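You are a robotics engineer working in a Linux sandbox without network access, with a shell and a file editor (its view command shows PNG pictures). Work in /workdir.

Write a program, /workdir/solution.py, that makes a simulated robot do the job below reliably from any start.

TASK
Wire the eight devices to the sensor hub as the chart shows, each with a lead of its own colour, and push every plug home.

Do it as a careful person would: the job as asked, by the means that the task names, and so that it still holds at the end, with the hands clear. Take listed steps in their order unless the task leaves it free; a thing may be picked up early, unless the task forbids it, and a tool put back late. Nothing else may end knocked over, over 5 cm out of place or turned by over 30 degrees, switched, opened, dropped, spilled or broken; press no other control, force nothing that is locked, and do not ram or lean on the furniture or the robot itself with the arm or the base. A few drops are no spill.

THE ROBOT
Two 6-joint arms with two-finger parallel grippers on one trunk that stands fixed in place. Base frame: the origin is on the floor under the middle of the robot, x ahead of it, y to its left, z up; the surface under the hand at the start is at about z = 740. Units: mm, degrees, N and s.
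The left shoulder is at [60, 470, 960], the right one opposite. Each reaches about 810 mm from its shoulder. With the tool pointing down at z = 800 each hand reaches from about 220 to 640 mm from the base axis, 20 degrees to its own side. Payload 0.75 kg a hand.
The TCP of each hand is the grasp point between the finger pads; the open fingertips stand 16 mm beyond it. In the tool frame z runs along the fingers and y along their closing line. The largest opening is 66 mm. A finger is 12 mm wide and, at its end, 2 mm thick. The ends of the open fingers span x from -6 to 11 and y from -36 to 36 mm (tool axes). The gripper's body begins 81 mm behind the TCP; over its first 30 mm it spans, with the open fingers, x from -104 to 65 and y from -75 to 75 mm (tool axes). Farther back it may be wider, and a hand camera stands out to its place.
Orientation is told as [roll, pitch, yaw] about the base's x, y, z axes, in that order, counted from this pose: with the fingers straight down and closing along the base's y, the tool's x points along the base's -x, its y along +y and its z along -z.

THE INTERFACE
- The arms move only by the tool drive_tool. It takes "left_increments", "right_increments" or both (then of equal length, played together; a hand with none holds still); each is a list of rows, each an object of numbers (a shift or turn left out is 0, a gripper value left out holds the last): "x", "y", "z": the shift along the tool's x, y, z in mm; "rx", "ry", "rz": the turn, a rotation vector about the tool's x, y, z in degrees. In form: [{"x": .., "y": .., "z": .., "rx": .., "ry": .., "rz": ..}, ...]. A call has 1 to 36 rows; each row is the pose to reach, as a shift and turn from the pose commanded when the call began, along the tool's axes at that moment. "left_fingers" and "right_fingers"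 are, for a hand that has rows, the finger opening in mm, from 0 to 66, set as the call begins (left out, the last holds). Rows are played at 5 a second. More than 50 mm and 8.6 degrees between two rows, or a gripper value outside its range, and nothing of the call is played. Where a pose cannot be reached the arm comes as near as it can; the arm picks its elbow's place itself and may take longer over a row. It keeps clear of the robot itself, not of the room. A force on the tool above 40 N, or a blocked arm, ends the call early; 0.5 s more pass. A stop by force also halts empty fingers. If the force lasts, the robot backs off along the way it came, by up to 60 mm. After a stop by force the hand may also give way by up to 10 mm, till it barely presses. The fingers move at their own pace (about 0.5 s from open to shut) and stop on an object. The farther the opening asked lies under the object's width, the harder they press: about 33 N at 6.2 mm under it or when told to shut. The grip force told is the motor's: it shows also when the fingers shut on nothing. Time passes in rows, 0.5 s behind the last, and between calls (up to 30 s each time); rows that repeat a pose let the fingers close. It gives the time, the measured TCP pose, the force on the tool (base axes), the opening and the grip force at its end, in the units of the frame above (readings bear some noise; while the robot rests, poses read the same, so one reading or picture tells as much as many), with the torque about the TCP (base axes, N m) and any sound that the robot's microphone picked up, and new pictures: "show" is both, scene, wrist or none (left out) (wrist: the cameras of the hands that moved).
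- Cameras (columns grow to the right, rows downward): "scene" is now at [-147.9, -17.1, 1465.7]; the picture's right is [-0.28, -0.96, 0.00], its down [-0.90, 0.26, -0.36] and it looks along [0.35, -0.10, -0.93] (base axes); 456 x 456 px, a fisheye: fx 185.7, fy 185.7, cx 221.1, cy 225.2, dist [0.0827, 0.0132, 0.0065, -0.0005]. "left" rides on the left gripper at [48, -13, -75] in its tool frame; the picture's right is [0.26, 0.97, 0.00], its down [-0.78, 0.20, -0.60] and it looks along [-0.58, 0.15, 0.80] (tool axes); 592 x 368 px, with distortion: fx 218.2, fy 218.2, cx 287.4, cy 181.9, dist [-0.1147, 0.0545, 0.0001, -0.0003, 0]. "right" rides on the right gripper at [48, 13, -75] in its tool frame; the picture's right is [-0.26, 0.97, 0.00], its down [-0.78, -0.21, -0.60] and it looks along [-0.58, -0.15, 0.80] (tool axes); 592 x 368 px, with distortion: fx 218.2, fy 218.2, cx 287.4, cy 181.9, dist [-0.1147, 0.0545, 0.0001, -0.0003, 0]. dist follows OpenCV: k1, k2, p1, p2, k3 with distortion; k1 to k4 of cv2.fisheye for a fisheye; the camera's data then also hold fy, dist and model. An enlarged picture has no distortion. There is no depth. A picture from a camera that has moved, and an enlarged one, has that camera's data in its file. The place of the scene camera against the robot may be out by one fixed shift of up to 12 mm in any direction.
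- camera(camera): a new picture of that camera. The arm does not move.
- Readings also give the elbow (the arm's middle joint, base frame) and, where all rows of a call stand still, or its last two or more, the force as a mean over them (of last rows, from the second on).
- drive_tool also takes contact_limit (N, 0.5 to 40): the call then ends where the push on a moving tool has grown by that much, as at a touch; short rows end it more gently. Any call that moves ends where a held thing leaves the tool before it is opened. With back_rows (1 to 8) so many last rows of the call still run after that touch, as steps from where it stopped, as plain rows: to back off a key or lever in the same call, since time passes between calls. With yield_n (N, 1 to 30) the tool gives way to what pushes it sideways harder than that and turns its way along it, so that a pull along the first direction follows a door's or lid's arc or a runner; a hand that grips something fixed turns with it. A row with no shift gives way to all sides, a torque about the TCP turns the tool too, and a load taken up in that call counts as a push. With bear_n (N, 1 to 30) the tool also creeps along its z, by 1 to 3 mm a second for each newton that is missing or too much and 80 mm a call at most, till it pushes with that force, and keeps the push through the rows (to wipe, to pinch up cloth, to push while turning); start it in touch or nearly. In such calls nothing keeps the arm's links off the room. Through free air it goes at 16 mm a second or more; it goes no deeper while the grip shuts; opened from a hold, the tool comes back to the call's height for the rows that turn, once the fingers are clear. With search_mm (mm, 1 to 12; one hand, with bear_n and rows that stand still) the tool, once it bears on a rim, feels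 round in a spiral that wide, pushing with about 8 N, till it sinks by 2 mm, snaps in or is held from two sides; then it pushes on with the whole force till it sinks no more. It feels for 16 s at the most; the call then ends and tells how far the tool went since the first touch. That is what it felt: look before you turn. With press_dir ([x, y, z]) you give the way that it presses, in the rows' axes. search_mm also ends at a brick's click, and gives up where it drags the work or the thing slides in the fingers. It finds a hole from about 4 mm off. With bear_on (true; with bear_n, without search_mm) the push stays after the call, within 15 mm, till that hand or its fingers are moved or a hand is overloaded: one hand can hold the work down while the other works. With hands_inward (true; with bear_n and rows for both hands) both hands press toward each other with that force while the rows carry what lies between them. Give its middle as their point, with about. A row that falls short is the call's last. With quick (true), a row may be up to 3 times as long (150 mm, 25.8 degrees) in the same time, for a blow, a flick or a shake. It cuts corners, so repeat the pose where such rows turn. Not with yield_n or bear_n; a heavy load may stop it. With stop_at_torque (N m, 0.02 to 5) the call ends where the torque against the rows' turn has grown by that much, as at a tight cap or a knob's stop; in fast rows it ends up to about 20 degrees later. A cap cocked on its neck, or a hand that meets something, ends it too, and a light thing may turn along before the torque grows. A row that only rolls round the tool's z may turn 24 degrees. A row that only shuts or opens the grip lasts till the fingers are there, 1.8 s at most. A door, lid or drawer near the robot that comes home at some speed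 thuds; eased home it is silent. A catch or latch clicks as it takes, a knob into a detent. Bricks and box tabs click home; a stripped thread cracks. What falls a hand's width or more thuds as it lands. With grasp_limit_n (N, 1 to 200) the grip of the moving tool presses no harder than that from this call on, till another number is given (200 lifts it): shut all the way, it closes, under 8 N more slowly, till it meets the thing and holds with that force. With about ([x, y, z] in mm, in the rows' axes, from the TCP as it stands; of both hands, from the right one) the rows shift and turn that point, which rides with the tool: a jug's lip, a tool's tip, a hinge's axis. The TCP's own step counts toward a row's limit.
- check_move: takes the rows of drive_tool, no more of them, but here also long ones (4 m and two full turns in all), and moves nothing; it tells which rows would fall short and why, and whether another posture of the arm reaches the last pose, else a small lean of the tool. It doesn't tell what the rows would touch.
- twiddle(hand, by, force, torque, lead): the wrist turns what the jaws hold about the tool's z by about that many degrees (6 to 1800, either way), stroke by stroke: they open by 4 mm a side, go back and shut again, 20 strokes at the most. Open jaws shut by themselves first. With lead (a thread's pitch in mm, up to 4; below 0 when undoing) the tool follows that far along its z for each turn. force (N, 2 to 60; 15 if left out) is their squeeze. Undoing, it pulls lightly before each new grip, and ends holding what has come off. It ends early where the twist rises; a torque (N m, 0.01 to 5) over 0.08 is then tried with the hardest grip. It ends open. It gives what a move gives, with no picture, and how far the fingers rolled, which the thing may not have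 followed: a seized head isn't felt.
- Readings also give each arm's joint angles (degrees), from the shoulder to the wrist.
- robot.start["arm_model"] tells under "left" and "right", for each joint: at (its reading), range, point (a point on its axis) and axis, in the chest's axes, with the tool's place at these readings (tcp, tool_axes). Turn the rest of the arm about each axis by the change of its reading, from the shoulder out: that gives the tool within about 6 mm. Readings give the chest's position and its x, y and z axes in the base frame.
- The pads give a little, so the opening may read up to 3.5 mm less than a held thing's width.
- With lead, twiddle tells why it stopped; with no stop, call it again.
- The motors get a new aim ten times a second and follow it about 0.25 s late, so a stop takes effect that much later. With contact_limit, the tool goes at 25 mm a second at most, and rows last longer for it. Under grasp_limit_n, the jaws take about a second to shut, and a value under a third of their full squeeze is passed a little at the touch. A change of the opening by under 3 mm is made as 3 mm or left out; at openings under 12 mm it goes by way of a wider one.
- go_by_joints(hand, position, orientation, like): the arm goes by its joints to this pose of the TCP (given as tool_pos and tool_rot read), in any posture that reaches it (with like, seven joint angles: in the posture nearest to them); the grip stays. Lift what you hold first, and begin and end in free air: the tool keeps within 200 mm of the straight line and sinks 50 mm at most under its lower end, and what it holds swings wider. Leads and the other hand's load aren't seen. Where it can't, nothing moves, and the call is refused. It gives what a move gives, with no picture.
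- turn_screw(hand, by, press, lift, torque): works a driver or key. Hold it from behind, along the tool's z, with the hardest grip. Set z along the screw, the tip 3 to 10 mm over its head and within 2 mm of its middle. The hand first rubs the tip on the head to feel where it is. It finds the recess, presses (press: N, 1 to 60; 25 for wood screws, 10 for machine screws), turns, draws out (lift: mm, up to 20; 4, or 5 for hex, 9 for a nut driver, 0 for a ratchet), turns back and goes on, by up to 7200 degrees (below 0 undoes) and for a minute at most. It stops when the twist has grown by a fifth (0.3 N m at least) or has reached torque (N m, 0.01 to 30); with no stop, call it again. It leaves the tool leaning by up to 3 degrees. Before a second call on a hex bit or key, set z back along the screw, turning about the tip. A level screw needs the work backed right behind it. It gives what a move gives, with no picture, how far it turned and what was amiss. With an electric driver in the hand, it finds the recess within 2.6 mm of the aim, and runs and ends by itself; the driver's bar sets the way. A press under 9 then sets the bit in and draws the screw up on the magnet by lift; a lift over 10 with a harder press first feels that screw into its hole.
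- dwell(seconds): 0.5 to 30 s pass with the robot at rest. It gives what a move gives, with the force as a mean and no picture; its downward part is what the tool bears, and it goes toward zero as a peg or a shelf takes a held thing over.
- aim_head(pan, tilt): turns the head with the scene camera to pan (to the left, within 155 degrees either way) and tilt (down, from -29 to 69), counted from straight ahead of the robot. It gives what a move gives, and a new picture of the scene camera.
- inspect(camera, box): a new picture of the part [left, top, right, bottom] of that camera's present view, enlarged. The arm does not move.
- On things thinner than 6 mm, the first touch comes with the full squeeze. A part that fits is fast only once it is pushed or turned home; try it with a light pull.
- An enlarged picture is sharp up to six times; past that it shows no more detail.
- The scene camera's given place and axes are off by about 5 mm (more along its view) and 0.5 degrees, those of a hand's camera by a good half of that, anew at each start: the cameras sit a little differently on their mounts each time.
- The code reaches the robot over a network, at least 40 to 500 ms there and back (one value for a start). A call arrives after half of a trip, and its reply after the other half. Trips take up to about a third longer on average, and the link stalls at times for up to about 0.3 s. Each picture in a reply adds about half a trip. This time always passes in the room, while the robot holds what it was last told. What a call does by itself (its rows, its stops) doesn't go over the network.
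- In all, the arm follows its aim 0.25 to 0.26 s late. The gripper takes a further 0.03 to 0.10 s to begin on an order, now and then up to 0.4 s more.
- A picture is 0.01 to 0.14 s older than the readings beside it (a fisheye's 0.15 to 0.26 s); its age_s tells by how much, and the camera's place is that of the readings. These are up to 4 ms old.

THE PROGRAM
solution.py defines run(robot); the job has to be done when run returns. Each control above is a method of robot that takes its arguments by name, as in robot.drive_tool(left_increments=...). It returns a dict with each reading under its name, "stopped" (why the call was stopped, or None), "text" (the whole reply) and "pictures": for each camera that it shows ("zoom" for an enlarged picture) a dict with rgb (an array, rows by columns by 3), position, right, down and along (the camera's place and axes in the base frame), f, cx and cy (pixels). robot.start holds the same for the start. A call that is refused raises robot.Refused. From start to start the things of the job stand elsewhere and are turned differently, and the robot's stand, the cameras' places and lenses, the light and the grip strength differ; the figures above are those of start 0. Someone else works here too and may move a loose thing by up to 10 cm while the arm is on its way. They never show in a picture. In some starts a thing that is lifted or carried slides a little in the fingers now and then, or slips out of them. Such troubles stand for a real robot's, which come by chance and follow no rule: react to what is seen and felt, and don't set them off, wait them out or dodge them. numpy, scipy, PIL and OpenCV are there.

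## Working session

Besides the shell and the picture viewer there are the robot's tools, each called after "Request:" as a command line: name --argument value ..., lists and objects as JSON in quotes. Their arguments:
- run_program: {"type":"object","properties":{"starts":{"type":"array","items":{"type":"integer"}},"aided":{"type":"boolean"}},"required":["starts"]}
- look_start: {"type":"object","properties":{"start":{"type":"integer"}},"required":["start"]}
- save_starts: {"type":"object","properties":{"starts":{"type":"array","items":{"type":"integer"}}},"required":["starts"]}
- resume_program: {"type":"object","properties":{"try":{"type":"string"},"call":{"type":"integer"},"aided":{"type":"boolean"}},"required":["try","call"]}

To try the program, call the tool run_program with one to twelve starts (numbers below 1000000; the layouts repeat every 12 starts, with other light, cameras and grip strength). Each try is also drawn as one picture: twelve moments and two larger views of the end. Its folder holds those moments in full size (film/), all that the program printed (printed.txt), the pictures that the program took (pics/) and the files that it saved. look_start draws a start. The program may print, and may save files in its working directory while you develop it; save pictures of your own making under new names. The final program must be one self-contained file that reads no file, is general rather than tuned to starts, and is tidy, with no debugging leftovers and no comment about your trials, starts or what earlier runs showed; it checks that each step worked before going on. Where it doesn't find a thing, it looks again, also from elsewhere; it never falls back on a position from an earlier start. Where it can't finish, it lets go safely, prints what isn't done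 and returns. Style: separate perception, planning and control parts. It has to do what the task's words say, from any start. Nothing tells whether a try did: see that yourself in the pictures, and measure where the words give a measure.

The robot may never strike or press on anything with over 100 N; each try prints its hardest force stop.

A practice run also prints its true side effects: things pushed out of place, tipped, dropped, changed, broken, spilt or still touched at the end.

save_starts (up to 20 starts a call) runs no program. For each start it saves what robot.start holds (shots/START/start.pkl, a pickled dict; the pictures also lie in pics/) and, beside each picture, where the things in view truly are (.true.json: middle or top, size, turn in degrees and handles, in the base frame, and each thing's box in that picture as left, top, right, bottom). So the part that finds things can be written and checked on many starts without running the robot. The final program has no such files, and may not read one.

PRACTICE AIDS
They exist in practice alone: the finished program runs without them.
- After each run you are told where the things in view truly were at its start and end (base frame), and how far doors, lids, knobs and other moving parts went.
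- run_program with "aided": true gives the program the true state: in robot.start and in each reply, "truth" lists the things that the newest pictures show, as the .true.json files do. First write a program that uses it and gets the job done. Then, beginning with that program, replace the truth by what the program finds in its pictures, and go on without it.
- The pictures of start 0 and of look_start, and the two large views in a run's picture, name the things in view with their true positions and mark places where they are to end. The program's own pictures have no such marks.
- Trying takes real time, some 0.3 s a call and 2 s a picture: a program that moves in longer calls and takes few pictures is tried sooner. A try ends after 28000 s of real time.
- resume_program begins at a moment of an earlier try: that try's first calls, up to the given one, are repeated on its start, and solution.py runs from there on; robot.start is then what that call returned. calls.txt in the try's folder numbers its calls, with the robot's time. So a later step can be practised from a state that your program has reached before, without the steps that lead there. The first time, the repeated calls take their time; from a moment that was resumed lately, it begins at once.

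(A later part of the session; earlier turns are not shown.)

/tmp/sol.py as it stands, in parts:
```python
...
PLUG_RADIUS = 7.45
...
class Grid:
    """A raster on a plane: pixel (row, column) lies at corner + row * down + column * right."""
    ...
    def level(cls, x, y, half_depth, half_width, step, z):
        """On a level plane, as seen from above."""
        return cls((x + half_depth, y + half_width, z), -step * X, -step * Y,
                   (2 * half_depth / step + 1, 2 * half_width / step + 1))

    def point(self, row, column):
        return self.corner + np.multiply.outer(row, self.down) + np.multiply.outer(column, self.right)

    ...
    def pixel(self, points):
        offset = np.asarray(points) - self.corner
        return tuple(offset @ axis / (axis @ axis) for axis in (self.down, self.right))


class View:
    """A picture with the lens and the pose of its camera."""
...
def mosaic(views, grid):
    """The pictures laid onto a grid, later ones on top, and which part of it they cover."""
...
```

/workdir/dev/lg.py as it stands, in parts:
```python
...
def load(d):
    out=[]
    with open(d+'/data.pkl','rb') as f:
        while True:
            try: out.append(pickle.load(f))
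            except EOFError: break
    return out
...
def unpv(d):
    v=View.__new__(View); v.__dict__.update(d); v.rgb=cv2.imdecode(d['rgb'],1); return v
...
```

```bash
cd /workdir; cat src/40_control.py
```

```text
# ======================================================================================
# Control: the arms and the head
# ======================================================================================

def between(start, goal, pace, turn_pace=7.0):
    """Poses on the straight way from start to goal, ending with the goal."""
    change = difference(goal, start)
    count = max(1, math.ceil(np.linalg.norm(change[:3]) / pace), math.ceil(np.linalg.norm(change[3:]) / turn_pace))
    return [pose(start[:3, 3] + change[:3] * k / count, turn(change[3:] * k / count) @ start[:3, :3])
            for k in range(1, count + 1)]


class Joints:
    """Commands that make up for the sag, the friction and the softness of an arm's joints."""
    SAG = np.array([0, 0.7, 0.25, 0, 0, 0])
    FRICTION = np.array([0.23, 0.15, 0.07, 0, 0, 0])
    LOADED_FRICTION = np.array([0, 0.55, 0.55, 0, 0, 0])
    STIFFNESS = np.array([1.2, 4.6, 4.5, 1.0, 2.3, 0.6])

    def __init__(self, kinematics):
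        self.kinematics = kinematics
        self.trim, self.sense, self.last = np.zeros(6), np.zeros(6), None

    def slacken(self, joints):
        """Takes it that the arm rests here, with no joint pulling either way."""
        self.sense, self.last = np.zeros(6), joints + self.trim

    def follow(self, joints):
        """Notes which way each joint turns to get here."""
        motion = joints + self.trim - self.last
        turning = np.abs(motion) > 0.02
        self.sense = np.where(turning, np.sign(motion), self.sense)
        self.last = self.last + motion * turning

    def strive(self, joints, way):
        """Takes it that each joint pulls as it does when the tool moves this way."""
        self.sense = np.sign(np.linalg.solve(self.kinematics.jacobian(joints), np.r_[way, 0, 0, 0]))

    def command(self, joints, force=np.zeros(3), point=np.zeros(3)):
        """The pose to command for these joint angles and for a force on a point, in the base frame."""
        loads = self.kinematics.loads(joints)
        _, points, axes = self.kinematics.chain(joints)
        torques = (np.cross(point - points, force) * axes).sum(1) / 1000
        friction = self.FRICTION + self.LOADED_FRICTION * np.abs(loads)
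        return self.kinematics.forward(joints + self.trim - self.SAG * loads + self.sense * friction + torques / self.STIFFNESS)

    def learn(self, joints, miss):
        """Trims the first three joints by most of what the tool missed its goal by."""
        error = np.linalg.solve(self.kinematics.jacobian(joints)[:3, :3], miss)
        self.trim[:3] = np.clip(self.trim[:3] + 0.7 * np.clip(error, -0.8, 0.8), -1.5, 1.5)


class Arm:
    """One arm with its gripper and camera, moved by true poses in the rack frame."""
    LONGEST_LEAD = 84.0

    def __init__(self, robot, side):
        start = robot.start
        self.robot, self.side, self.sign = robot, side, 1 if side == 'left' else -1
        self.kinematics = Kinematics(start['arm_model'][side], pose(start['chest position'], np.transpose(start['chest axes'])))
        self._read(start)
        self.motors = Joints(self.kinematics)
        self.motors.slacken(self.joints)
        self.aim, self.aim_known, self.snapped = self.reading, False, False
        self.wide_view = View(start['pictures'][side])
        self.calibration = Calibration(self.kinematics, np.eye(4), inverse(self.reading) @ self.wide_view.pose)
        self.rest = pose((200, 470 * self.sign, 1000), FINGERS_DOWN)

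    def _read(self, reply):
        rotation = Rotation.from_euler('xyz', reply[f'{self.side}_tool_rot'], degrees=True).as_matrix()
        self.reading = pose(reply[f'{self.side}_tool_pos'], rotation @ FINGERS_DOWN)
        told = np.array(reply[f'{self.side}_joint angles'], float)[self.kinematics.used]
        exact = self.kinematics.solve(self.reading, told)
        self.joints = told if exact is None or np.abs(exact - told).max() > 3 else exact
        self.width = reply[f'{self.side}_gripper_width']
        self.force = np.array(reply[f'{self.side}_ft_force'])

    @property
    def tool(self):
        return self.calibration.tool(self.joints)

    def _call(self, control, **arguments):
        try:
            reply = control(**arguments)
        except self.robot.Refused as refusal:
            raise Trouble(f'the {self.side} arm refused a move ({refusal})') from refusal
        self._read(reply)
        return reply

    def _drive(self, aims, fingers=None):
        options = {} if fingers is None else {f'{self.side}_fingers': float(fingers)}
        for first in range(0, len(aims), 36):
            part = aims[first:first + 36]
            rows = [dict(zip(('x', 'y', 'z', 'rx', 'ry', 'rz'), difference(inverse(self.aim) @ aim, np.eye(4)).tolist()))
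                    for aim in part]
            reply = self._call(self.robot.drive_tool, **{f'{self.side}_increments': rows}, **options)
            self.snapped |= 'snap' in reply['text']
            self.aim, options = part[-1], {}
            if reply['stopped']:
                self.aim, self.aim_known = self.reading, False
                self.motors.slacken(self.joints)
                raise Trouble(f'the {self.side} arm was stopped ({reply["stopped"]})')

    def _joints_at(self, tool, near):
        joints = self.calibration.joints(tool, near)
        if joints is None or (joints < self.kinematics.limits[:, 0]).any() or (joints > self.kinematics.limits[:, 1]).any():
            raise Trouble(f'the {self.side} arm cannot reach a pose')
        self.motors.follow(joints)
        return joints

    def move(self, *goals, pace=40.0, fingers=None, hold=1, learn=False):
        """Goes through the goals in straight lines; gives the shift by which it missed the last.

        A move that is to learn from that miss has to end gently and in free air.
        """
        joints, tool, aims = self.joints, self.tool, [self.aim]
        for goal in goals:
            for waypoint in between(tool, goal, 30.0, 10.0):
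                joints = self._joints_at(waypoint, joints)
            aims += between(aims[-1], self.motors.command(joints), pace)
            tool = goal
        self._drive(aims[1:] + aims[-1:] * hold, fingers)
        miss = tool[:3, 3] - self.tool[:3, 3]
        if learn:
            self.motors.learn(joints, miss @ self.calibration.base[:3, :3])
        return miss

    def press(self, steps, point):
        """Plays (pose, force) steps: a point of the tool frame pushes into the rack with that force.

        The shoulder's upright joint is soft, and a command too far ahead of the tool counts as
        a blocked arm. Where that threatens, a side force takes some of the load off this joint.
        """
        to_base, aims = inverse(self.calibration.base), [self.aim]
        for tool, force in steps:
            joints = self._joints_at(tool, self.joints)
            self.motors.strive(joints, to_base[:3, 0])
            for side in np.arange(0, 14, 0.5):
                aim = self.motors.command(joints, to_base[:3, :3] @ (force, -self.sign * side, 0), apply(to_base @ tool, point))
                if np.linalg.norm(aim[:3, 3] - self.kinematics.forward(joints)[:3, 3]) < self.LONGEST_LEAD:
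                    break
            aims += between(aims[-1], aim, 40.0)
        self._drive(aims[1:] + aims[-1:])

    def relax(self, fingers=None):
        """Stays where it is without pushing any way."""
        self.motors.slacken(self.joints)
        aims = between(self.aim, self.motors.command(self.joints), 20.0, 3.0)
        self._drive(aims + aims[-1:], fingers)

    def set_fingers(self, width):
        self._drive([self.aim] * 3, width)

    def park(self):
        """Goes to rest beside the table, out of the head camera's way."""
        with contextlib.suppress(Trouble):
            self._drive(between(self.aim, self.rest, 45.0, 8.0))
        if not self.aim_known or np.linalg.norm(self.reading[:3, 3] - self.rest[:3, 3]) > 40:
            self._call(self.robot.go_by_joints, hand=self.side, position=self.rest[:3, 3].tolist(), orientation=[0, 0, 0],
                       like=np.insert(self.kinematics.solve(self.rest, self.kinematics.home), 2, 0.0).tolist())
        self.aim, self.aim_known = self.rest, True
        self.motors.slacken(self.joints)

    def picture(self):
        """The whole picture of the hand's camera, as the readings place it."""
        return View(self.robot.camera(camera=self.side)['pictures'][self.side])

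    def look(self, points, margin):
        """An enlarged view of these points of the rack frame."""
        wide = copy.copy(self.wide_view)
        wide.pose = self.tool @ self.calibration.mount
        return self.calibration.place(enlarge(self.robot, self.side, wide, points, margin), self.joints)


def enlarge(robot, camera, wide, points, margin):
    """An enlarged picture of what a camera's wide view shows of the points."""
    pixels, size = wide.project(points).reshape(-1, 2), np.array(wide.rgb.shape[1::-1])
    low, high = np.clip(pixels.min(0) - margin, 0, size - 20), np.clip(pixels.max(0) + margin, 20, size)
    return View(robot.inspect(camera=camera, box=[int(v) for v in (*low, *high)])['pictures']['zoom'])


class Head:
    """The head camera, which keeps its aim once it has found the rack."""
    AIMS = ((0, 50), (0, 42), (15, 50), (-15, 50), (0, 58))

    def __init__(self, robot):
        self.robot, self.wide, self.frame = robot, None, None

    def look(self, points, margin=4):
        return enlarge(self.robot, 'scene', self.wide.moved(self.frame), points, margin).moved(self.frame)

    def find_rack(self, pan, tilt):
        """Aims the head and fixes the rack frame; gives the Face and the links of the chart."""
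        self.wide = View(self.robot.aim_head(pan=pan, tilt=tilt)['pictures']['scene'])
        rough = find_hub(enlarge(self.robot, 'scene', self.wide, [(450, 350, 740), (680, -350, 840), (680, 350, 840)], 4))
        if rough is None:
            raise Trouble('the hub is not in view')
        self.frame = inverse(rough)
        views = [self.look([(0, y + dy, z) for dy in (-165, 165) for z in (20, 110)]) for y in (290, -290, 0)]
        views = [view.moved(rough) for view in views]
        self.frame = fit_head(views, rough)
        if self.frame is None:
            raise Trouble('the sockets are not in view')
        views = [view.moved(self.frame) for view in views]
        chart = [self.look([(CHART_X, y + dy, z) for dy in (-160, 160) for z in (160, 310)]) for y in (150, -150)]
        return Face(views), read_chart(chart + views)

    def base(self):
        """The robot's base frame in the rack frame, roughly."""
        rack = inverse(self.frame)
        return inverse(pose((*rack[:2, 3], TABLE_Z), turn(turn_vector(rack[:3, :3]) * Z)))

    def table(self):
        """A new map of the table, with the row of sockets."""
        return TableMap([self.look([(x, y + dy, z) for x, z in ((-325, 0), (0, 56)) for dy in (-175, 175)], 1)
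                         for y in (345, -345, 0)])


# ======================================================================================
# Control: handling the plugs
# ======================================================================================

class Hand:
    """What one arm does with plugs."""
    CARRY_Z, RELEASE_Z = 78.0, 18.0
    SIGHTING_POSES = ((-110, 380, 120, 0, 22, 0), (-75, 240, 100, -25, 25, 0), (-55, 170, 90, 0, 25, 0),
                      (-130, 60, 90, -15, 28, 0), (-65, 10, 100, 0, 25, 33), (-100, 150, 160, 0, 25, 20),
                      (-115, 230, 90, 20, 22, 0), (-60, 340, 95, 0, 22, 0))
    ENTRY = ((0, 0), (2.5, 0), (2.5, 0), (2.5, 0), (3, 3), (4, 6), (5, 9))
    PUSHES = ((14, 0), (17.5, 0), (20, 0), (22.5, 0), (25, 0), (23, 2), (23, 4), (26, 1), (27, 0))

    def __init__(self, arm):
        self.arm, self.held, self.grip, self.sideways = arm, None, None, []

    def calibrate(self, face, base):
        """Looks at the rack from several poses to learn where the hand truly is."""
        arm, sign = self.arm, self.arm.sign
        arm.calibration = calibration = Calibration(arm.kinematics, base, arm.calibration.given_mount)
        for x, y, z, heading, lean, roll in self.SIGHTING_POSES:
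            tool = pose((x, sign * y, z), tool_rotation(sign * heading, lean, -sign * roll))
            while calibration.posture(tool)[0] > 565:
                tool = shifted(tool, 10 * sign * Y)
            arm.move(tool, hold=2)
            view = arm.picture()
            matches = face.match(calibration.place(view, arm.joints))
            if matches:
                calibration.sights.append((view, arm.joints, *matches))
                calibration.fit()
        arm.park()
        if len(calibration.sights) < 4:
            raise Trouble(f'the {arm.side} hand does not see the rack')

    def overview(self, y):
        """A map of a part of the table from the hand's camera."""
        views = []
        for x, z, lean, near, far in ((-272, 215, 0, -325, -175), (-186, 230, 15, -185, 0)):
            self.arm.move(pose((x, y, z), tool_rotation(0, lean)), hold=2)
            views.append(self.arm.look([(x, y + dy, 0) for x in (near, far) for dy in (-150, 150)], 0))
        self.arm.park()
        return TableMap(views)

    def holds(self):
        """Whether the fingers are shut on the plug, or on its cable if that is what they took."""
        return self.held is not None and (11.5 if self.grip.overhang < 1 else 1.0) < self.arm.width < 16.5

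    def _look_at(self, plug, margin, *others):
        ends = plug.at(np.array([-31.0, 30.0]))
        return self.arm.look([*(ends + 8 * Y), *(ends - 8 * Y), *others], margin)

    def _find(self, plug, colour):
        """A lying plug as measured from close by, or None. It may be some way off, or propped up on something."""
        view, flat = self._look_at(plug, 20), Plug(np.r_[plug.centre[:2], PLUG_RADIUS], direction(plug.heading))
        best = None
        for spread in ((2.5, 2.5, 1.5, 5, 2), (6, 4.5, 1.5, 11, 2), (4, 3, 5, 6, 8)):
            seen = fit_plug(view, flat, Z, spread)
            if seen.score > (best.score + 0.02 if best else 0.57) and looks_like(view, seen, colour):
                best = seen
            if best and best.score > 0.72:
                break
        return best

    def take(self, plug, colour, grip):
        """Takes a plug from the table and lifts it. A plug that is fetched by its cable may be hidden."""
        arm, self.grip = self.arm, grip
        arm.snapped = False
        tool = grip.on(plug)
        arm.move(backed(tool, 110), backed(tool, 70), backed(tool, 58), fingers=OPENING, hold=2, learn=True)
        seen = self._find(plug, colour)
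        if seen:
            plug.centre, plug.axis = seen.centre, seen.axis if grip.overhang < PLUG_HALF else plug.axis
        elif grip.overhang < 1:
            raise NoPlug('a plug is not where it was seen')
        tool = grip.on(plug)
        arm.move(backed(tool, 30), backed(tool, 20), learn=True)
        self._touch_down(tool)
        held = plug.moved(inverse(arm.tool))
        self._shut(Plug(held.centre * (1, 0, 1), unit(held.axis * (1, 0, 1))))
        if grip.draw:
            plug.centre = plug.centre + grip.pull(plug)
            arm.move(shifted(tool, 6 * Z), shifted(grip.on(plug), 6 * Z), pace=8)
            tool = grip.on(plug)
        arm.move(backed(tool, 15), self._above(tool), pace=20)

    def retake(self, socket, grip):
        """Takes hold of a plug that has stayed in a socket without snapping in, and draws it out."""
        arm, self.grip = self.arm, grip
        arm.snapped = False
        tool = holding(grip.held(), socket_point(socket) + 0.6 * SEAT_DEPTH * X, grip.socket_roll)
        arm.move(backed(tool, 110), backed(tool, 45), backed(tool, 30), fingers=OPENING, hold=2, learn=True)
        arm.move(backed(tool, 10), tool, pace=10)
        self._shut(grip.held())
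        arm.move(shifted(tool, -30 * X), pace=10)

    def _touch_down(self, tool):
        """Lowers the open fingers in short steps till they touch; that has to be the table, where this pose has them."""
        arm, idle = self.arm, self.arm.force[2]
        for height in (12, 8, 4, 0, -2, -4):
            arm.move(backed(tool, height))
            if arm.force[2] > idle + 3.5:
                break
        if arm.tool[2, 3] > tool[2, 3] + 4.5:
            raise Trouble('the fingers landed on something')

    def _shut(self, held):
        self.held = held
        self.arm.set_fingers(0)
        if not self.holds():
            raise Trouble('the fingers missed a plug')

    def _above(self, tool):
        """The pose at carrying height that lies back along the fingers from a pose at the table."""
        return backed(tool, (self.CARRY_Z + self.grip.overhang / 2 - PLUG_RADIUS) / -tool[2, 2])

    def _tip(self):
        return apply(self.arm.tool, self.held.at(PLUG_HALF))

    def _carry(self, *goals):
        """Draws the lifted plug clear of the rack and takes it through the goals; gives the miss at the last."""
        clear = shifted(self.arm.tool, min(-55 - self._tip()[0], 0) * X)
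        miss = self.arm.move(clear, *goals, pace=25, hold=2, learn=True)
        if not self.holds():
            raise Trouble('a plug slipped out of the fingers')
        return np.linalg.norm(miss)

    def _sight(self, socket):
        """Measures the held plug anew; gives the hole's offset as the hand sees it.

        A plug can slide and tip between the fingers, but sideways it sits where the others did.
        """
        tool, leeway = self.arm.tool, 0.5 if len(self.sideways) > 1 else 1.0
        self.held.centre[1], self.held.axis[1] = np.median(self.sideways or [(0, 0)], 0)
        guess = self.held.moved(tool)
        view = self._look_at(guess, 5, socket_point(socket) + 10 * Z)
        near, far = (fit_plug(view, guess, np.cross(guess.axis, tool[:3, 1]), spread)
                     for spread in ((2, leeway, 1.2, 1, 2), (6, leeway, 3, 1, 7)))
        seen = far if far.score > near.score + 0.03 else near
        if seen.score > 0.45:
            self.held = seen.moved(inverse(tool))
        if seen.score > 0.62:
            self.sideways.append((self.held.centre[1], self.held.axis[1]))
        hole = find_hole(view, socket, self.held.moved(tool))
        return np.zeros(2) if hole is None else hole

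    def _holds_well(self, seated):
        """Whether the plug sits so in the fingers that the hand can get to the pose that seats it."""
        meant = self.grip.held()
        return (self.holds() and abs((self.held.centre - meant.centre) @ meant.axis) < 7 and lean_for(self.held) < self.grip.lean + 10
                and np.isfinite(strain(self.arm, seated, 590)) and not hits_rack(seated, -3))

    def seat(self, socket):
        """Brings the held plug to the socket, finds the hole, pushes the plug home and lets go."""
        arm, search = self.arm, HoleSearch()

        def at(depth, offset=(0, 0)):
            return holding(self.held, socket_point(socket) + (depth, *offset), self.grip.socket_roll)

        if self._carry(at(-55, (0, self.CARRY_Z - SOCKET_Z)), at(-34, (0, 4)), at(-24), at(-16)) > 8:
            raise Trouble('a cable holds the hand back')
        for _ in range(5):
            hole = self._sight(socket)
            aim = hole + search.best()
            if not self._holds_well(at(SEAT_DEPTH)):
                raise Trouble('a plug has shifted in the fingers')
            for depth in (-9, -5, -2.5):
                if np.abs(arm.move(at(depth, aim), learn=True)[1:]).max() < 0.5 and depth > -9:
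                    break
            arm.press([(at(depth, aim), force) for depth, force in self.ENTRY], self.held.at(PLUG_HALF))
            entry = self._tip() - socket_point(socket)
            entered = self._push_home()
            arm.relax()
            if arm.snapped:
                return self.let_go()
            if not entered:
                search.missed(entry[1:] - hole)
            arm.move(at(-22, aim), at(-15, aim), learn=True)
        raise Trouble('a plug does not go into its socket')

    def _push_home(self):
        """Pushes ever harder, at last with some rocking, till the plug is heard to snap in.

        Tells whether it had entered the hole at all.
        """
        arm, force = self.arm, self.ENTRY[-1][1]
        for wanted, rocking in self.PUSHES:
            tip = self._tip()
            if arm.snapped or tip[0] > SEAT_DEPTH + 6:
                break
            if tip[0] < np.interp(wanted, (14, 20), (3.0, 5.7)):
                return False
            force = min(wanted, force + 35 - np.linalg.norm(arm.force))
            arm.press([(holding(self.held, tip + X, self.grip.socket_roll, rocking), force)] * 2, self.held.at(PLUG_HALF))
        return True

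    def let_go(self):
        """Opens the fingers a little and draws them away."""
        arm = self.arm
        arm.relax()
        arm.set_fingers(OPENING)
        self.held = None
        arm.move(backed(arm.tool, 20), backed(arm.tool, 70), pace=20)

    def lay(self, place):
        """Brings the held plug down and lets go, with the fingers still above whatever lies there.

        A plug that dangles is trailed backwards as it comes down.
        """
        tool, trail = self.grip.on(place), 0.3 * self.grip.overhang * place.axis
        self._carry(shifted(self._above(tool), trail), shifted(tool, 35 * Z + trail / 2), shifted(tool, self.RELEASE_Z * Z))
        self.let_go()

    def abandon(self, place):
        """Ends a step that went wrong: a plug that is still in the fingers goes back to this place."""
        with contextlib.suppress(Trouble):
            if self.holds() and not self.arm.snapped:
                self.arm.relax()
                return self.lay(place)
        with contextlib.suppress(Trouble):
            self.let_go()
        self.held = None
```

```bash
cd /workdir; cat src/50_job.py src/20_rack.py; cat dev/rec.py dev/st.sh dev/mk.sh dev/lg.py
```

```text
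# ======================================================================================
# The job
# ======================================================================================

class Job:
    MOST_STEPS = 70

    def __init__(self, robot):
        self.head = Head(robot)
        self.arms = [Arm(robot, side) for side in ('left', 'right')]
        self.hands = {arm: Hand(arm) for arm in self.arms}
        self.links, self.leads, self.phantoms, self.table = [], [], [], None
        self.planner = Planner(self.arms, self.leads)

    def prepare(self):
        """Finds the rack, reads the chart and calibrates the hands; if that fails, from another aim of the head."""
        for aim in Head.AIMS:
            for arm in self.arms:
                arm.park()
            try:
                face, self.links = self.head.find_rack(*aim)
                for hand in self.hands.values():
                    hand.calibrate(face, self.head.base())
                return
            except Trouble as trouble:
                print(f'Looking again: {trouble}.')
        raise Trouble('the rack or the chart cannot be made out')

    def find_leads(self):
        for places in ((), (), (300, 0, -300), (150, -150, 380, -380)):
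            self.table = self.head.table()
            for y in places:
                self.look_closer(y)
            self.leads[:] = [lead for colour in self.table.plugs for lead in
                             LeadFinder(self.table, colour).discover(sum(link.colour == colour for link in self.links))]
            if len(self.leads) == len(self.links):
                return assign_links(self.leads, self.links)
        self.leads.clear()
        raise Trouble('the leads cannot be told apart')

    def look_closer(self, y):
        """Adds to the map the plugs that a hand's camera sees about this place."""
        with contextlib.suppress(Trouble):
            for colour, plugs in self.hands[self.arms[0 if y > 0 else 1]].overview(y).plugs.items():
                self.table.plugs[colour] += plugs

    def track_leads(self):
        for colour in self.table.plugs:
            leads = [lead for lead in self.leads if lead.colour == colour and lead.loose()]
            if leads:
                LeadFinder(self.table, colour, self.phantoms).update(leads)

    def survey(self):
        """Checks that the seated plugs are still in their sockets, and finds the loose ones anew."""
        self.table = self.head.table()
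        for lead in self.leads:
            for plug in lead.seated():
                if plug.socket in self.table.empty_sockets:
                    print(f'A plug of {lead.link} has come out.')
                    plug.socket, plug.centre, lead.roam = None, plug.centre - 60 * X, 150.0
        self.track_leads()

    def next_step(self):
        """The next step; a lead whose plugs cannot be made out is looked for from nearer, then put off."""
        while self.planner.queue():
            lead = self.planner.queue()[0]
            last_seen = np.clip(lead.loose()[0].centre[1], -380, 380)
            for y in (None, last_seen, (lead.link.device + lead.link.port) / 2):
                if y is not None:
                    self.look_closer(y)
                    self.track_leads()
                step = self.planner.next_step(self.table)
                if step:
                    return step
            lead.failures += Planner.PATIENCE
            lead.roam = 150.0
            self.survey()
        return None

    def perform(self, step):
        lead, plug, hand = step.lead, step.plug, self.hands[step.grip.arm]
        lead.shifts += step.socket is None
        try:
            if step.lodged:
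                hand.retake(step.socket, step.grip)
            else:
                hand.take(plug, lead.colour, step.grip)
            if step.socket is None:
                hand.lay(step.place)
                plug.centre, plug.axis = step.place.centre, step.place.axis
            else:
                hand.seat(step.socket)
        except Trouble as trouble:
            print(f'Trying again: {trouble}.')
            lead.failures += 1
            self.planner.setbacks.append((plug.frame @ step.grip.spot)[:3, 3])
            if isinstance(trouble, NoPlug):
                self.phantoms.append(plug.centre)
            hand.abandon(plug)
        if step.socket is not None and hand.arm.snapped:
            lead.plugs[lead.plugs.index(plug)] = Plug.seated(step.socket)
        lead.roam = 50.0
        hand.arm.park()
        self.survey()

    def work(self):
        self.prepare()
        self.find_leads()
        for _ in range(self.MOST_STEPS):
            step = self.next_step()
            if step is None:
                return
            self.perform(step)
            if step.socket is not None and step.plug in step.lead.plugs and step.socket not in self.table.empty_sockets:
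                self.perform(replace(step, lodged=True))

    def report(self):
        done = [lead.link for lead in self.leads if not lead.loose()]
        for link in self.links:
            if link not in done:
                print(f'Not done: {link}.')
        print(f'{len(done)} of {len(DEVICE_Y)} devices are wired.')


def run(robot):
    job = Job(robot)
    try:
        job.work()
    except Trouble as trouble:
        print(f'Giving up: {trouble}.')
    job.report()
# ======================================================================================
# Perception: the rack and the chart
# ======================================================================================

def socket_point(y):
    return np.array([0.0, y, SOCKET_Z])


def find_hub(view):
    """Rough pose of the rack in the base frame, from the row of white rings on the hub."""
    step = 1.5
    grid = Grid.level(560, 0, 180, 420, step, TABLE_Z + SOCKET_Z)
    radii = np.hypot(*np.mgrid[-9:10, -9:10]) * step
    ring = ndimage.gaussian_filter(((radii > HOLE_RADIUS) & (radii < RING_RADIUS)).astype(np.float32), 0.7)
    rings = cv2.matchTemplate(np.pad(tone(view.sample(grid.points())[0]), 9, 'edge'), ring, cv2.TM_CCOEFF_NORMED)
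    rings = ndimage.maximum_filter(rings, 3) + 0.1 * rings
    best = (0.0, None)
    for heading in np.arange(-15.0, 15.1, 1.0):
        along = direction(heading + 90)[:2] / step
        row = np.array([np.roll(rings, np.round(y * along).astype(int), (0, 1)) for y in PORT_Y])
        i, j, score = peak((row.mean(0) + row.min(0)) / 2)
        if score > best[0]:
            best = (score, pose(grid.point(i, j) - SOCKET_Z * Z, turn(heading * Z)))
    return best[1] if best[0] > 0.45 else None


def find_holes(view, reach):
    """(point, pixel) of each empty socket that shows within reach of where it is expected."""
    step, size = 0.25, 36
    radii = np.hypot(*np.mgrid[-size:size + 1, -size:size + 1]) * step
    disc = np.clip(2 * (radii - HOLE_RADIUS) + 0.5, 0, 1).astype(np.float32)
    found = []
    for y in DEVICE_Y + PORT_Y:
        grid = Grid.upright(y, SOCKET_Z, size * step + reach, size * step + reach, step)
        image, inside = view.sample(grid.points())
        if inside.all():
            i, j, score = peak(cv2.matchTemplate(image.max(2).astype(np.float32), disc, cv2.TM_CCOEFF_NORMED))
            if score > 0.7:
                found.append((socket_point(y), view.project(grid.point(i + size, j + size))))
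    return found


def fit_head(views, rough):
    """The transform that takes the head camera's views into the rack frame, fitted to the sockets."""
    start = inverse(rough)
    eye = pose(apply(start, views[0].eye))

    def frame(values):
        return eye @ small_pose(values) @ inverse(eye) @ start

    values = np.zeros(6)
    for reach in (9, 9, 4):
        holes = [(view, *hole) for view in views for hole in find_holes(view.moved(frame(values)), reach)]
        if len(holes) < 8:
            return None

        def errors(trial):
            misses = [view.moved(frame(trial)).project(point) - pixel for view, point, pixel in holes]
            return np.r_[np.ravel(misses) / 0.2, trial / (40, 40, 40, 0.4, 0.4, 3)]

        values = least_squares(errors, values, loss='soft_l1').x
    return frame(values) if len({point[1] for _, point, _ in holes}) >= 14 else None


class Face:
    """The look of the rack's face, by which a hand camera finds its own place."""
    STEP = 0.5

    def __init__(self, views):
        self.grid = Grid.upright(0, SOCKET_Z + 20, 480, 75, self.STEP)
        self.texture = tone(mosaic(views, self.grid)[0])
        self.patches = [(y, SOCKET_Z + dz, width, height) for y in PORT_Y
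                        for dz, width, height in ((0, 13, 13), (24, 12, 8), (36, 12, 8))]
        self.patches += [(y, SOCKET_Z, 9, 9) for y in DEVICE_Y]
        self.patches += [(y + dy, SOCKET_Z + dz, 10, 9) for y in DEVICE_Y for dy in (-19, 0, 19) for dz in (26, 43)]

    def _correlate(self, view, reach):
        image, inside = view.sample(self.grid.points())
        image, reach = tone(image), int(reach / self.STEP)
        for y, z, width, height in self.patches:
            point = np.array([0.0, y, z])
            i, j = (int(round(v)) for v in self.grid.pixel(point))
            a, b = int(height / self.STEP), int(width / self.STEP)
            patch = np.s_[i - a:i + a + 1, j - b:j + b + 1]
            if inside[patch].all() and unit(point - view.eye)[0] > 0.4:
                around = image[i - a - reach:i + a + reach + 1, j - b - reach:j + b + reach + 1]
                yield point, cv2.matchTemplate(around, self.texture[patch], cv2.TM_CCOEFF_NORMED)

    def _offset(self, i, j, scores):
        middle = (len(scores) - 1) / 2
        return self.grid.point(i - middle, j - middle) - self.grid.corner

    def match(self, view):
        """Points of the face and the pixels at which the view shows them, or None."""
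        votes = sum(ndimage.maximum_filter(np.maximum(scores - 0.55, 0), 9) for _, scores in self._correlate(view, 34))
        if np.isscalar(votes):
            return None
        eye = pose(view.eye)
        values = np.r_[-self._offset(*peak(ndimage.gaussian_filter(votes, 2))[:2], votes), 0, 0, 0]

        def placed(trial):
            return view.moved(eye @ small_pose(trial) @ inverse(eye))

        for reach, least in ((9, 0.7), (4, 0.8), (2, 0.85)):
            points, pixels = [], []
            for point, scores in self._correlate(placed(values), reach):
                i, j, score = peak(scores)
                if score > least:
                    points.append(point)
                    pixels.append(placed(values).project(point + self._offset(i, j, scores)))
            if len(points) < 6:
                return None
            values = least_squares(
                lambda trial: np.r_[(placed(trial).project(points) - pixels).ravel() / 0.3, trial[:3] / 30, trial[3:] / 8],
                values, loss='soft_l1').x
        good = np.linalg.norm(placed(values).project(points) - pixels, axis=1) < 0.7
        return (np.array(points)[good], np.array(pixels)[good]) if good.sum() >= 6 else None


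@dataclass
class Link:
    """One row of the chart: the places of a device's socket and of its port, and the lead's colour."""
    device: float
    port: float
    colour: str

    def __str__(self):
        return (f'the {self.colour} lead from device {DEVICE_Y.index(self.device) + 1} from the left '
                f'to port {PORT_Y.index(self.port) + 1}')


CHART_X = 95.0
CHART_CELLS = [(y, z) for y in (177.0, -130.0) for z in (286.0, 251.0, 216.0, 181.5)]
LABEL_LINES_Z = (84.0, 70.0)


def text_strip(views, grid, height=20):
    """The line of dark text on a grid, cut to its extent and scaled to a fixed height."""
    image = mosaic(views, grid)[0].max(2).astype(np.float32)
    ink, paper = np.percentile(image, (4, 85))
    dark = image < 0.6 * ink + 0.4 * paper
    labels, _ = ndimage.label(dark)
    dark &= ~np.isin(labels, np.r_[labels[0], labels[-1]])
    rows, columns = np.nonzero(dark)
    if len(rows) < 50:
        raise Trouble('a name cannot be read')
    cut = image[rows.min():rows.max() + 1, columns.min():columns.max() + 1]
    return cv2.resize(np.clip((paper - cut) / (paper - ink), 0, 1), (height * cut.shape[1] // len(cut), height))


def read_chart(views):
    """Finds each device's label among the chart's rows, which run from port 1 to port 8."""
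    def signature(strip):
        strip = ndimage.gaussian_filter(cv2.resize(strip, (220, 20)), (1.2, 2.2))
        return unit((strip - strip.mean()).ravel())

    rows = [signature(text_strip(views, Grid.upright(y, z, 90, 14, 0.5, CHART_X))) for y, z in CHART_CELLS]
    labels = []
    for y in DEVICE_Y:
        first, second = (text_strip(views, Grid.upright(y, z, 27.5, 7.5, 0.25)) for z in LABEL_LINES_Z)
        labels.append(signature(np.hstack([first, np.zeros((20, 9)), second])))
    likeness = np.array(labels) @ np.array(rows).T
    devices, ports = linear_sum_assignment(-likeness)
    if likeness[devices, ports].mean() < 0.55:
        raise Trouble('the labels do not match the chart')
    links = []
    for device, port in zip(devices, ports):
        y, z = CHART_CELLS[port]
        chip = mosaic(views, Grid.upright(y - 130, z, 30, 9, 1.0, CHART_X))[0]
        links.append(Link(DEVICE_Y[device], PORT_Y[port], colour_name(chip)))
    return links




import pickle, time, traceback, random
np.set_printoptions(suppress=True,linewidth=200,precision=2)
class Rec:
    def __init__(s,robot): s._r=robot; s.start=robot.start; s.Refused=robot.Refused; s.n=0; s.clock=0; s.last=robot.start; s.log=[]
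    def __getattr__(s,n):
        f=getattr(s._r,n)
        def g(**k):
            r=f(**k); s.n+=1; s.clock=r.get('clock',s.clock)
            if 'left_tool_pos' in r: s.last=r
            s.log.append((n,k,{a:b for a,b in r.items() if a not in('pictures','arm_model')}))
            h=[l for l in r.get('text','').split('\n') if 'heard' in l]
            if h or r.get('stopped'): note('   !',h,r.get('stopped'))
            return r
        return g
G={}
def note(*a):
    if 'out' not in G: G['out']=open('out.txt','w')
    print(G['robot'].n,'%.0fs'%G['robot'].clock,*a,file=G['out'],flush=True)
def keep(tag,**k):
    if 'data' not in G: G['data']=open('data.pkl','wb')
    pickle.dump(dict(tag=tag,n=G['robot'].n,**k),G['data']); G['data'].flush()
def pv(v): return dict(v.__dict__,rgb=cv2.imencode('.png',v.rgb)[1])
def pl(p): return (p.centre,p.axis,p.score,p.socket)
def ps(p): return '(%.0f,%.0f,%.0f h%.0f s%.2f)'%(*p.centre,p.heading,p.score) if p.socket is None else '[%d]'%p.socket
def pleads(L): return [dict(colour=l.colour,plugs=[pl(p) for p in l.plugs],link=l.link and (l.link.device,l.link.port),cable=l.cable,roam=l.roam,failures=l.failures,shifts=l.shifts) for l in L]
def hook(owner,name,before=None,after=None):
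    d=owner if isinstance(owner,dict) else None; f=d[name] if d else getattr(owner,name)
    def g(*a,**k):
        if before: before(*a,**k)
        r=f(*a,**k)
        if after: after(r,*a,**k)
        return r
    if d: d[name]=g
    else: setattr(owner,name,g)
def _fit(r,v,g,up,sp): keep('fit',view=pv(v),guess=pl(g),up=up,spread=sp,result=pl(r),truth=G['robot'].last.get('truth')); note('  fit',r.centre-g.centre,np.degrees(r.axis-g.axis),'z %.1f score %.2f'%(r.centre[2],r.score))
hook(globals(),'fit_plug',after=_fit)
hook(globals(),'find_hole',after=lambda r,v,y,p:note('  hole',r,'tip',p.at(27.5)-socket_point(y)))
hook(TableMap,'__init__',before=lambda s,views:keep('table',views=[pv(v) for v in views],leads=pleads(G['job'].leads)))
def _leads(r,job,*a,**k):
    keep('leads',leads=pleads(job.leads))
    note('leads',' | '.join('%d:'%(DEVICE_Y.index(l.link.device)+1)+' '.join(map(ps,l.plugs))+(' ?' if l.cable is None else '') for l in sorted(job.leads,key=lambda l:-l.link.device) if l.loose()))
hook(Job,'track_leads',after=_leads); hook(Job,'find_leads',after=_leads); hook(Job,'look_closer',before=lambda j,y:note('CLOSER',y))
hook(Job,'__init__',before=lambda s,r:G.update(job=s))
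hook(Hand,'calibrate',after=lambda r,h,*a:note('calibrated',[len(s[2]) for s in h.arm.calibration.sights],h.arm.calibration.values))
def _step(j,s):
    g=s.grip; note('STEP',DEVICE_Y.index(s.lead.link.device)+1,g.arm.side,ps(s.plug),'->',s.socket if s.place is None else ps(s.place),'spot %.0f draw %.0f lean %d roll %d/%d hazard %.1f cost %.1f'%(g.overhang*np.sign(g.spot[0,3]),g.draw,g.lean,g.roll,g.socket_roll,g.hazard,g.cost),'LODGED' if s.lodged else '')
hook(Job,'perform',before=_step)
hook(Hand,'take',after=lambda r,h,*a:note('  width',h.arm.width))
hook(Hand,'_sight',after=lambda r,h,*a:note('  held dlean %.1f'%(lean_for(h.held)-h.grip.lean),h.held.centre-h.grip.held().centre))
hook(Hand,'seat',after=lambda r,h,*a:note('SEATED'))
def _F(a): return np.array(G['robot'].last[a.side+'_ft_force'])
hook(Arm,'move',after=lambda r,a,*g,**k:note('    move',g[-1][:3,3],'miss',r,'F',_F(a),'trim',a.motors.trim[:3],'j4 %.0f'%a.joints[4]))
hook(Arm,'press',after=lambda r,a,st,pt:note('    press',st[-1][1],'tip',apply(a.tool,pt),'F',_F(a),'lead %.0f'%np.linalg.norm(a.aim[:3,3]-a.reading[:3,3])))
hook(Trouble,'__init__',before=lambda s,*a:note('TROUBLE',*a))
Job.MOST_STEPS=55
_run=run
def run(robot):
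    G['robot']=robot=Rec(robot)
    try: _run(robot)
    except Exception: note(traceback.format_exc()); raise
    finally: keep('log',log=robot.log,start={k:v for k,v in robot.start.items() if k!='pictures'}); note('END')
#!/bin/bash
# st.sh run start: steps (numbered as the table maps before them) and troubles
grep -E "STEP|TROUBLE|pop|CLOSER|Traceback|CHECK" runs/$1_start$2/out.txt | sed -E 's/the commanded pose.*//; s/\(stopped in //; s/the force on the tool passed its limit at/F/; s/\(the readings.*//; s/ s1.00//; s/,7 h/ h/g; s/spot 0 draw 0 //; s/ hazard/ hz/; s/ lean / l/; s/ roll / r/; s/ cost / c/; s/ [0-9]+s / /; s/STEP //; s/left \(/L(/; s/right \(/R(/' | awk '{ if ($0 ~ /->/) printf "#%d %s\n", n++, $0; else print "     " $0}' | cut -c1-130
#!/bin/bash
# mk.sh [extra files]: builds solution.py (and /tmp/sol.py for offline tests)
cd /workdir; cat src/*.py > /tmp/sol.py; cat src/*.py "$@" > solution.py
import pickle,sys,numpy as np
exec(open('/tmp/sol.py').read())
np.set_printoptions(suppress=True,linewidth=200,precision=2)
def load(d):
    out=[]
    with open(d+'/data.pkl','rb') as f:
        while True:
            try: out.append(pickle.load(f))
            except EOFError: break
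    return out
def reading(r,side): return pose(r[side+'_tool_pos'],Rotation.from_euler('xyz',r[side+'_tool_rot'],degrees=True).as_matrix()@FINGERS_DOWN)
def unpv(d):
    v=View.__new__(View); v.__dict__.update(d); v.rgb=cv2.imdecode(d['rgb'],1); return v
def aims(L):
    st=L['start']; aim={s:reading(st,s) for s in('left','right')}
    for n,(name,k,r) in enumerate(L['log'],1):
        if name=='go_by_joints': aim[k['hand']]=pose(k['position'],FINGERS_DOWN)
        if name=='drive_tool':
            s='left' if 'left_increments' in k else 'right'
            row=k[s+'_increments'][-1]; aim[s]=aim[s]@small_pose(np.array([row.get(c,0) for c in('x','y','z','rx','ry','rz')]))
            yield n,s,aim[s],r,k
            if r['stopped']: aim[s]=reading(r,s)
```

```bash
cd /workdir; ls runs | tail -15; ls runs/020_start46 runs/020_start46/pics | head -40; for s in 42 43 44 45 46 47 48 49 50 51 52 53; do echo -n "$s: steps $(grep -c STEP runs/020_start$s/out.txt) troubles $(grep -c TROUBLE runs/020_start$s/out.txt) pops $(grep -c pop runs/020_start$s/out.txt) "; tail -1 runs/020_start$s/out.txt; done
```

```text
019_start39
019_start40
019_start41
020_start42
020_start43
020_start44
020_start45
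020_start46
020_start47
020_start48
020_start49
020_start50
020_start51
020_start52
020_start53
runs/020_start46:
calls.txt
data.pkl
film
film.png
out.txt
pics
printed.txt
solution.py

runs/020_start46/pics:
000_left.json
000_left.png
000_right.json
000_right.png
000_scene.json
000_scene.png
006_scene.json
006_scene.png
007_zoom.json
007_zoom.png
008_zoom.json
008_zoom.png
009_zoom.json
009_zoom.png
010_zoom.json
010_zoom.png
011_zoom.json
011_zoom.png
012_zoom.json
012_zoom.png
015_left.json
015_left.png
017_left.json
017_left.png
020_left.json
020_left.png
022_left.json
022_left.png
025_left.json
42: steps 45 troubles 5 pops 2 1061 1768s END
43: steps 40 troubles 12 pops 2 932 1621s END
44: steps 36 troubles 11 pops 1 808 1260s END
45: steps 23 troubles 0 pops 0 630 962s END
46: steps 41 troubles 11 pops 1 886 1560s END
47: steps 39 troubles 9 pops 2 958 1618s END
48: steps 29 troubles 0 pops 0 721 1356s END
49: steps 33 troubles 0 pops 1 788 1223s END
50: steps 36 troubles 1 pops 0 857 1346s END
51: steps 38 troubles 6 pops 2 926 1501s END
52: steps 31 troubles 4 pops 0 747 1102s END
53: steps 31 troubles 8 pops 0 795 1338s END
```

View /workdir/start0/pics/000_scene.png

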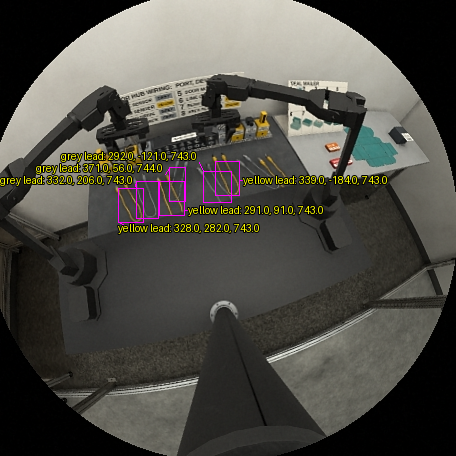

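View /workdir/runs/020_start46/film.png

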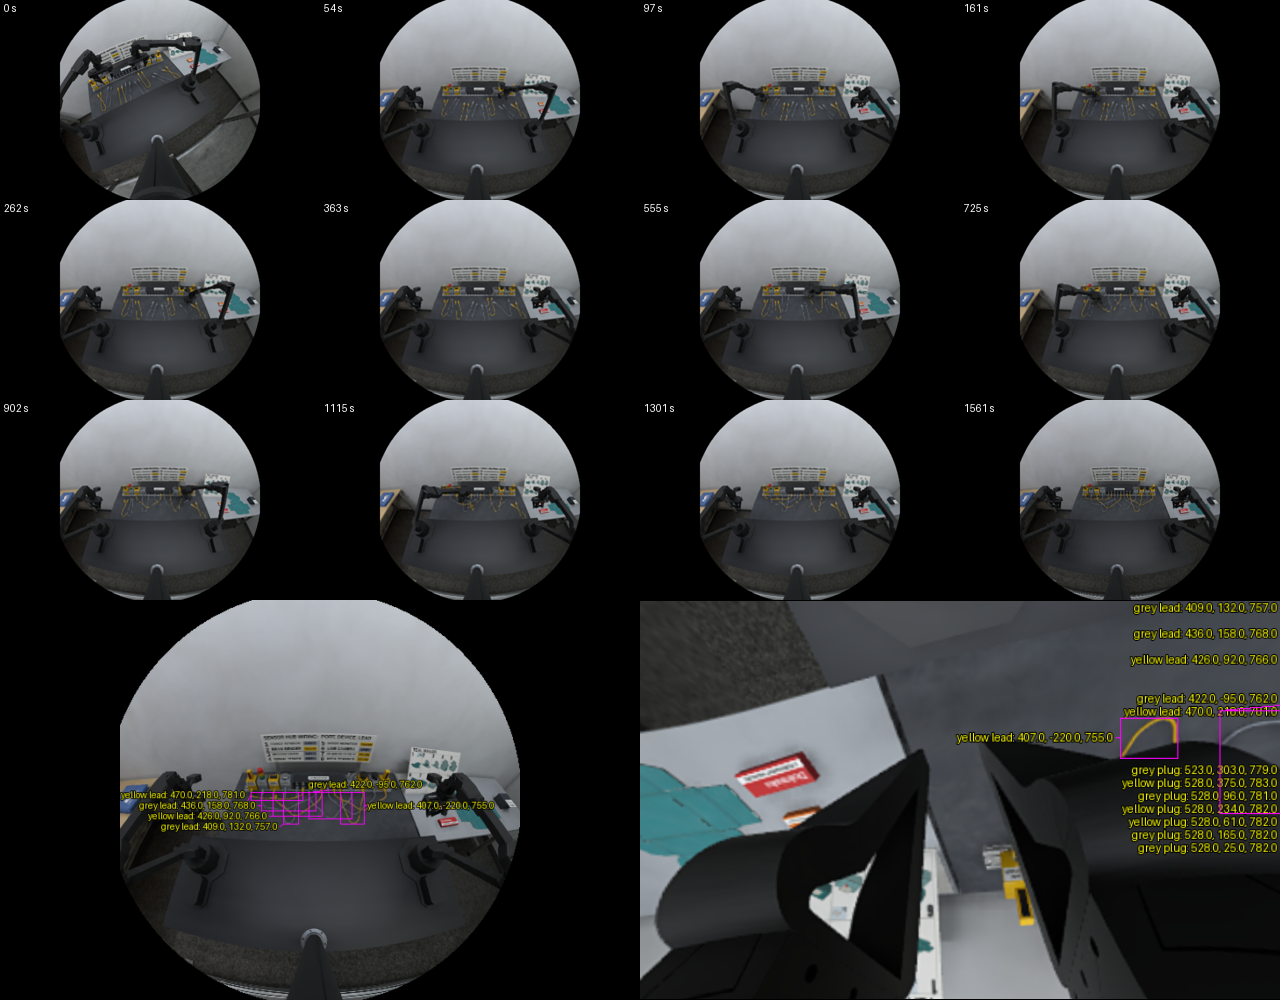

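```bash
cd /workdir; python -c "
import cv2
a=cv2.imread('runs/020_start46/pics/006_scene.png'); print(a.shape)
a=cv2.resize(a[130:380,60:400],None,fx=4,fy=4,interpolation=cv2.INTER_CUBIC); a=((a/255.)**0.6*255).astype('uint8'); cv2.imwrite('/tmp/a.png',a)"; cat dev/b4.py; ls runs/020_start46/film
```

```text
(456, 456, 3)
exec(open('dev/lg.py').read())
import sys
def topview(views,step=1.25):
    g=Grid.level(-135,0,165,480,step,PLUG_RADIUS); f=Grid(g.point(-.25,-.25),g.down/2,g.right/2,2*np.array(g.shape))
    im=cv2.resize(mosaic(views,f)[0],g.shape[::-1],interpolation=cv2.INTER_AREA)
    return g,np.clip(255*(im/min(255,np.percentile(im,99.7)))**0.8,0,255).astype(np.uint8)[...,::-1].copy()
if __name__=='__main__':
    E=[e for e in load(sys.argv[1]) if e['tag']=='table']
    ims=[]
    for k in map(int,sys.argv[2].split(',')):
        if k>=len(E): continue
        g,im=topview([unpv(v) for v in E[k]['views']]); cv2.putText(im,'%d call %d'%(k,E[k]['n']),(5,255),0,.5,(0,255,0)); ims.append(im)
    if len(ims)%2: ims.append(ims[0]*0)
    cv2.imwrite('/tmp/m.png',np.vstack([np.hstack(ims[i:i+2]) for i in range(0,len(ims),2)])); print(len(E))
00_0s.png
01_54s.png
02_97s.png
03_161s.png
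04_262s.png
05_363s.png
06_555s.png
07_725s.png
08_902s.png
09_1115s.png
10_1301s.png
11_1561s.png
```

```bash
cd /workdir; cat > /tmp/e.py <<'E'
exec(open('dev/lg.py').read())
import json
ims=[]
for n in ('000_left','000_right','000_scene','006_scene'):
    j=json.load(open(f'runs/020_start46/pics/{n}.json')); j['rgb']=cv2.imread(f'runs/020_start46/pics/{n}.png'); v=View(j); print(n,v.eye)
    g=Grid.level(200,0,200,600,1.5,740); im=mosaic([v],g)[0]; im=((im/255.)**0.55*255).astype('uint8')
    for x in (100,150,200,250,300):
        r=int(g.pixel(np.array([x,0,740.]))[0]); cv2.line(im,(0,r),(20,r),(0,255,0)); cv2.putText(im,str(x),(22,r+4),0,.4,(0,255,0))
    ims.append(im)
cv2.imwrite('/tmp/a.png',np.vstack(ims))
E
python /tmp/e.py
```

```text
000_left [ 219.2   98.  1151.9]
000_right [ 276.3 -126.7 1074.4]
000_scene [-150.5  -30.4 1467.6]
006_scene [-120.1   -0.2 1490.1]
```

View /tmp/a.png

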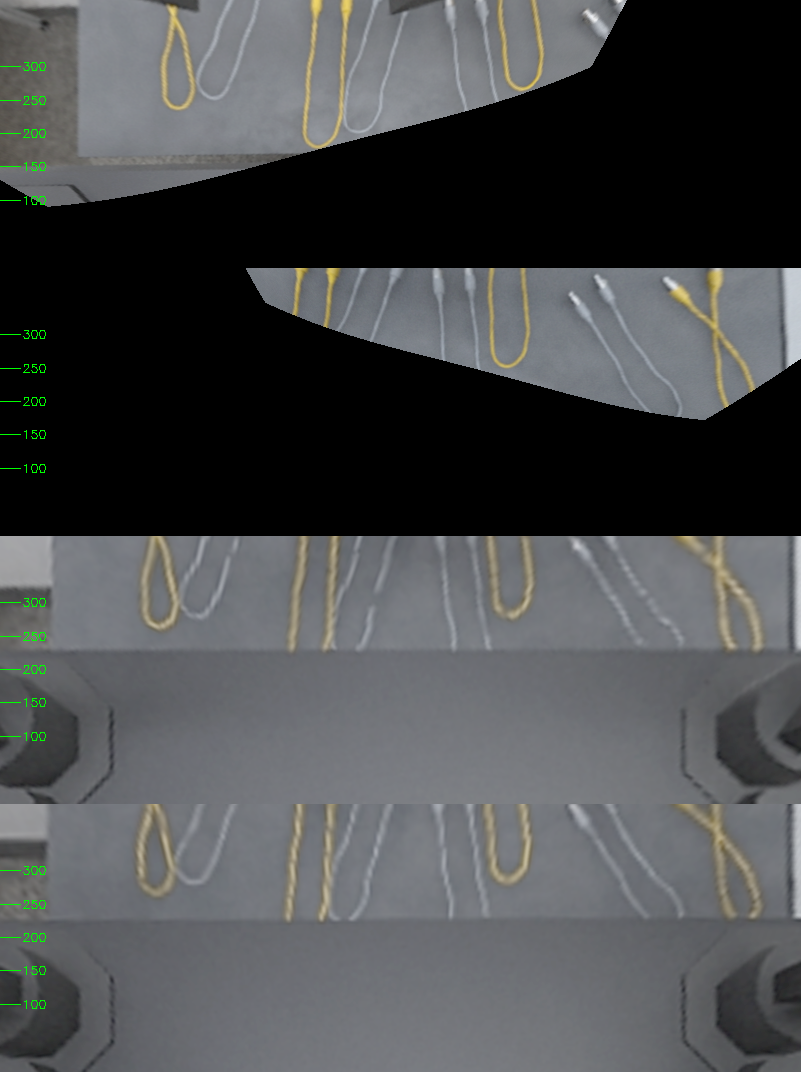

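```bash
cd /workdir; cat > dev/b5.py <<'E'
# b5.py RUN index starts...: one table map of each start
exec(open('dev/b4.py').read().split("if __name__")[0])
ims=[]
for s in sys.argv[3:]:
    E=[e for e in load(f'runs/{sys.argv[1]}_start{s}') if e['tag']=='table']; k=int(sys.argv[2]); k=min(k,len(E)-1)
    g=Grid.level(-150,0,175,520,1.4,PLUG_RADIUS); f=Grid(g.point(-.25,-.25),g.down/2,g.right/2,2*np.array(g.shape))
    im=cv2.resize(mosaic([unpv(v) for v in E[k]['views']],f)[0],g.shape[::-1],interpolation=cv2.INTER_AREA)
    im=np.clip(255*(im/min(255,np.percentile(im,99.7)))**0.8,0,255).astype(np.uint8)[...,::-1].copy()
    cv2.putText(im,'%s #%d'%(s,k),(5,240),0,.5,(0,255,0)); ims.append(im)
if len(ims)%2: ims.append(ims[0]*0)
cv2.imwrite('/tmp/m.png',np.vstack([np.hstack(ims[i:i+2]) for i in range(0,len(ims),2)]))
E
python dev/b5.py 020 0 42 43 44 45 46 47 48 49 50 51 52 53
```

```text
(no output)
```

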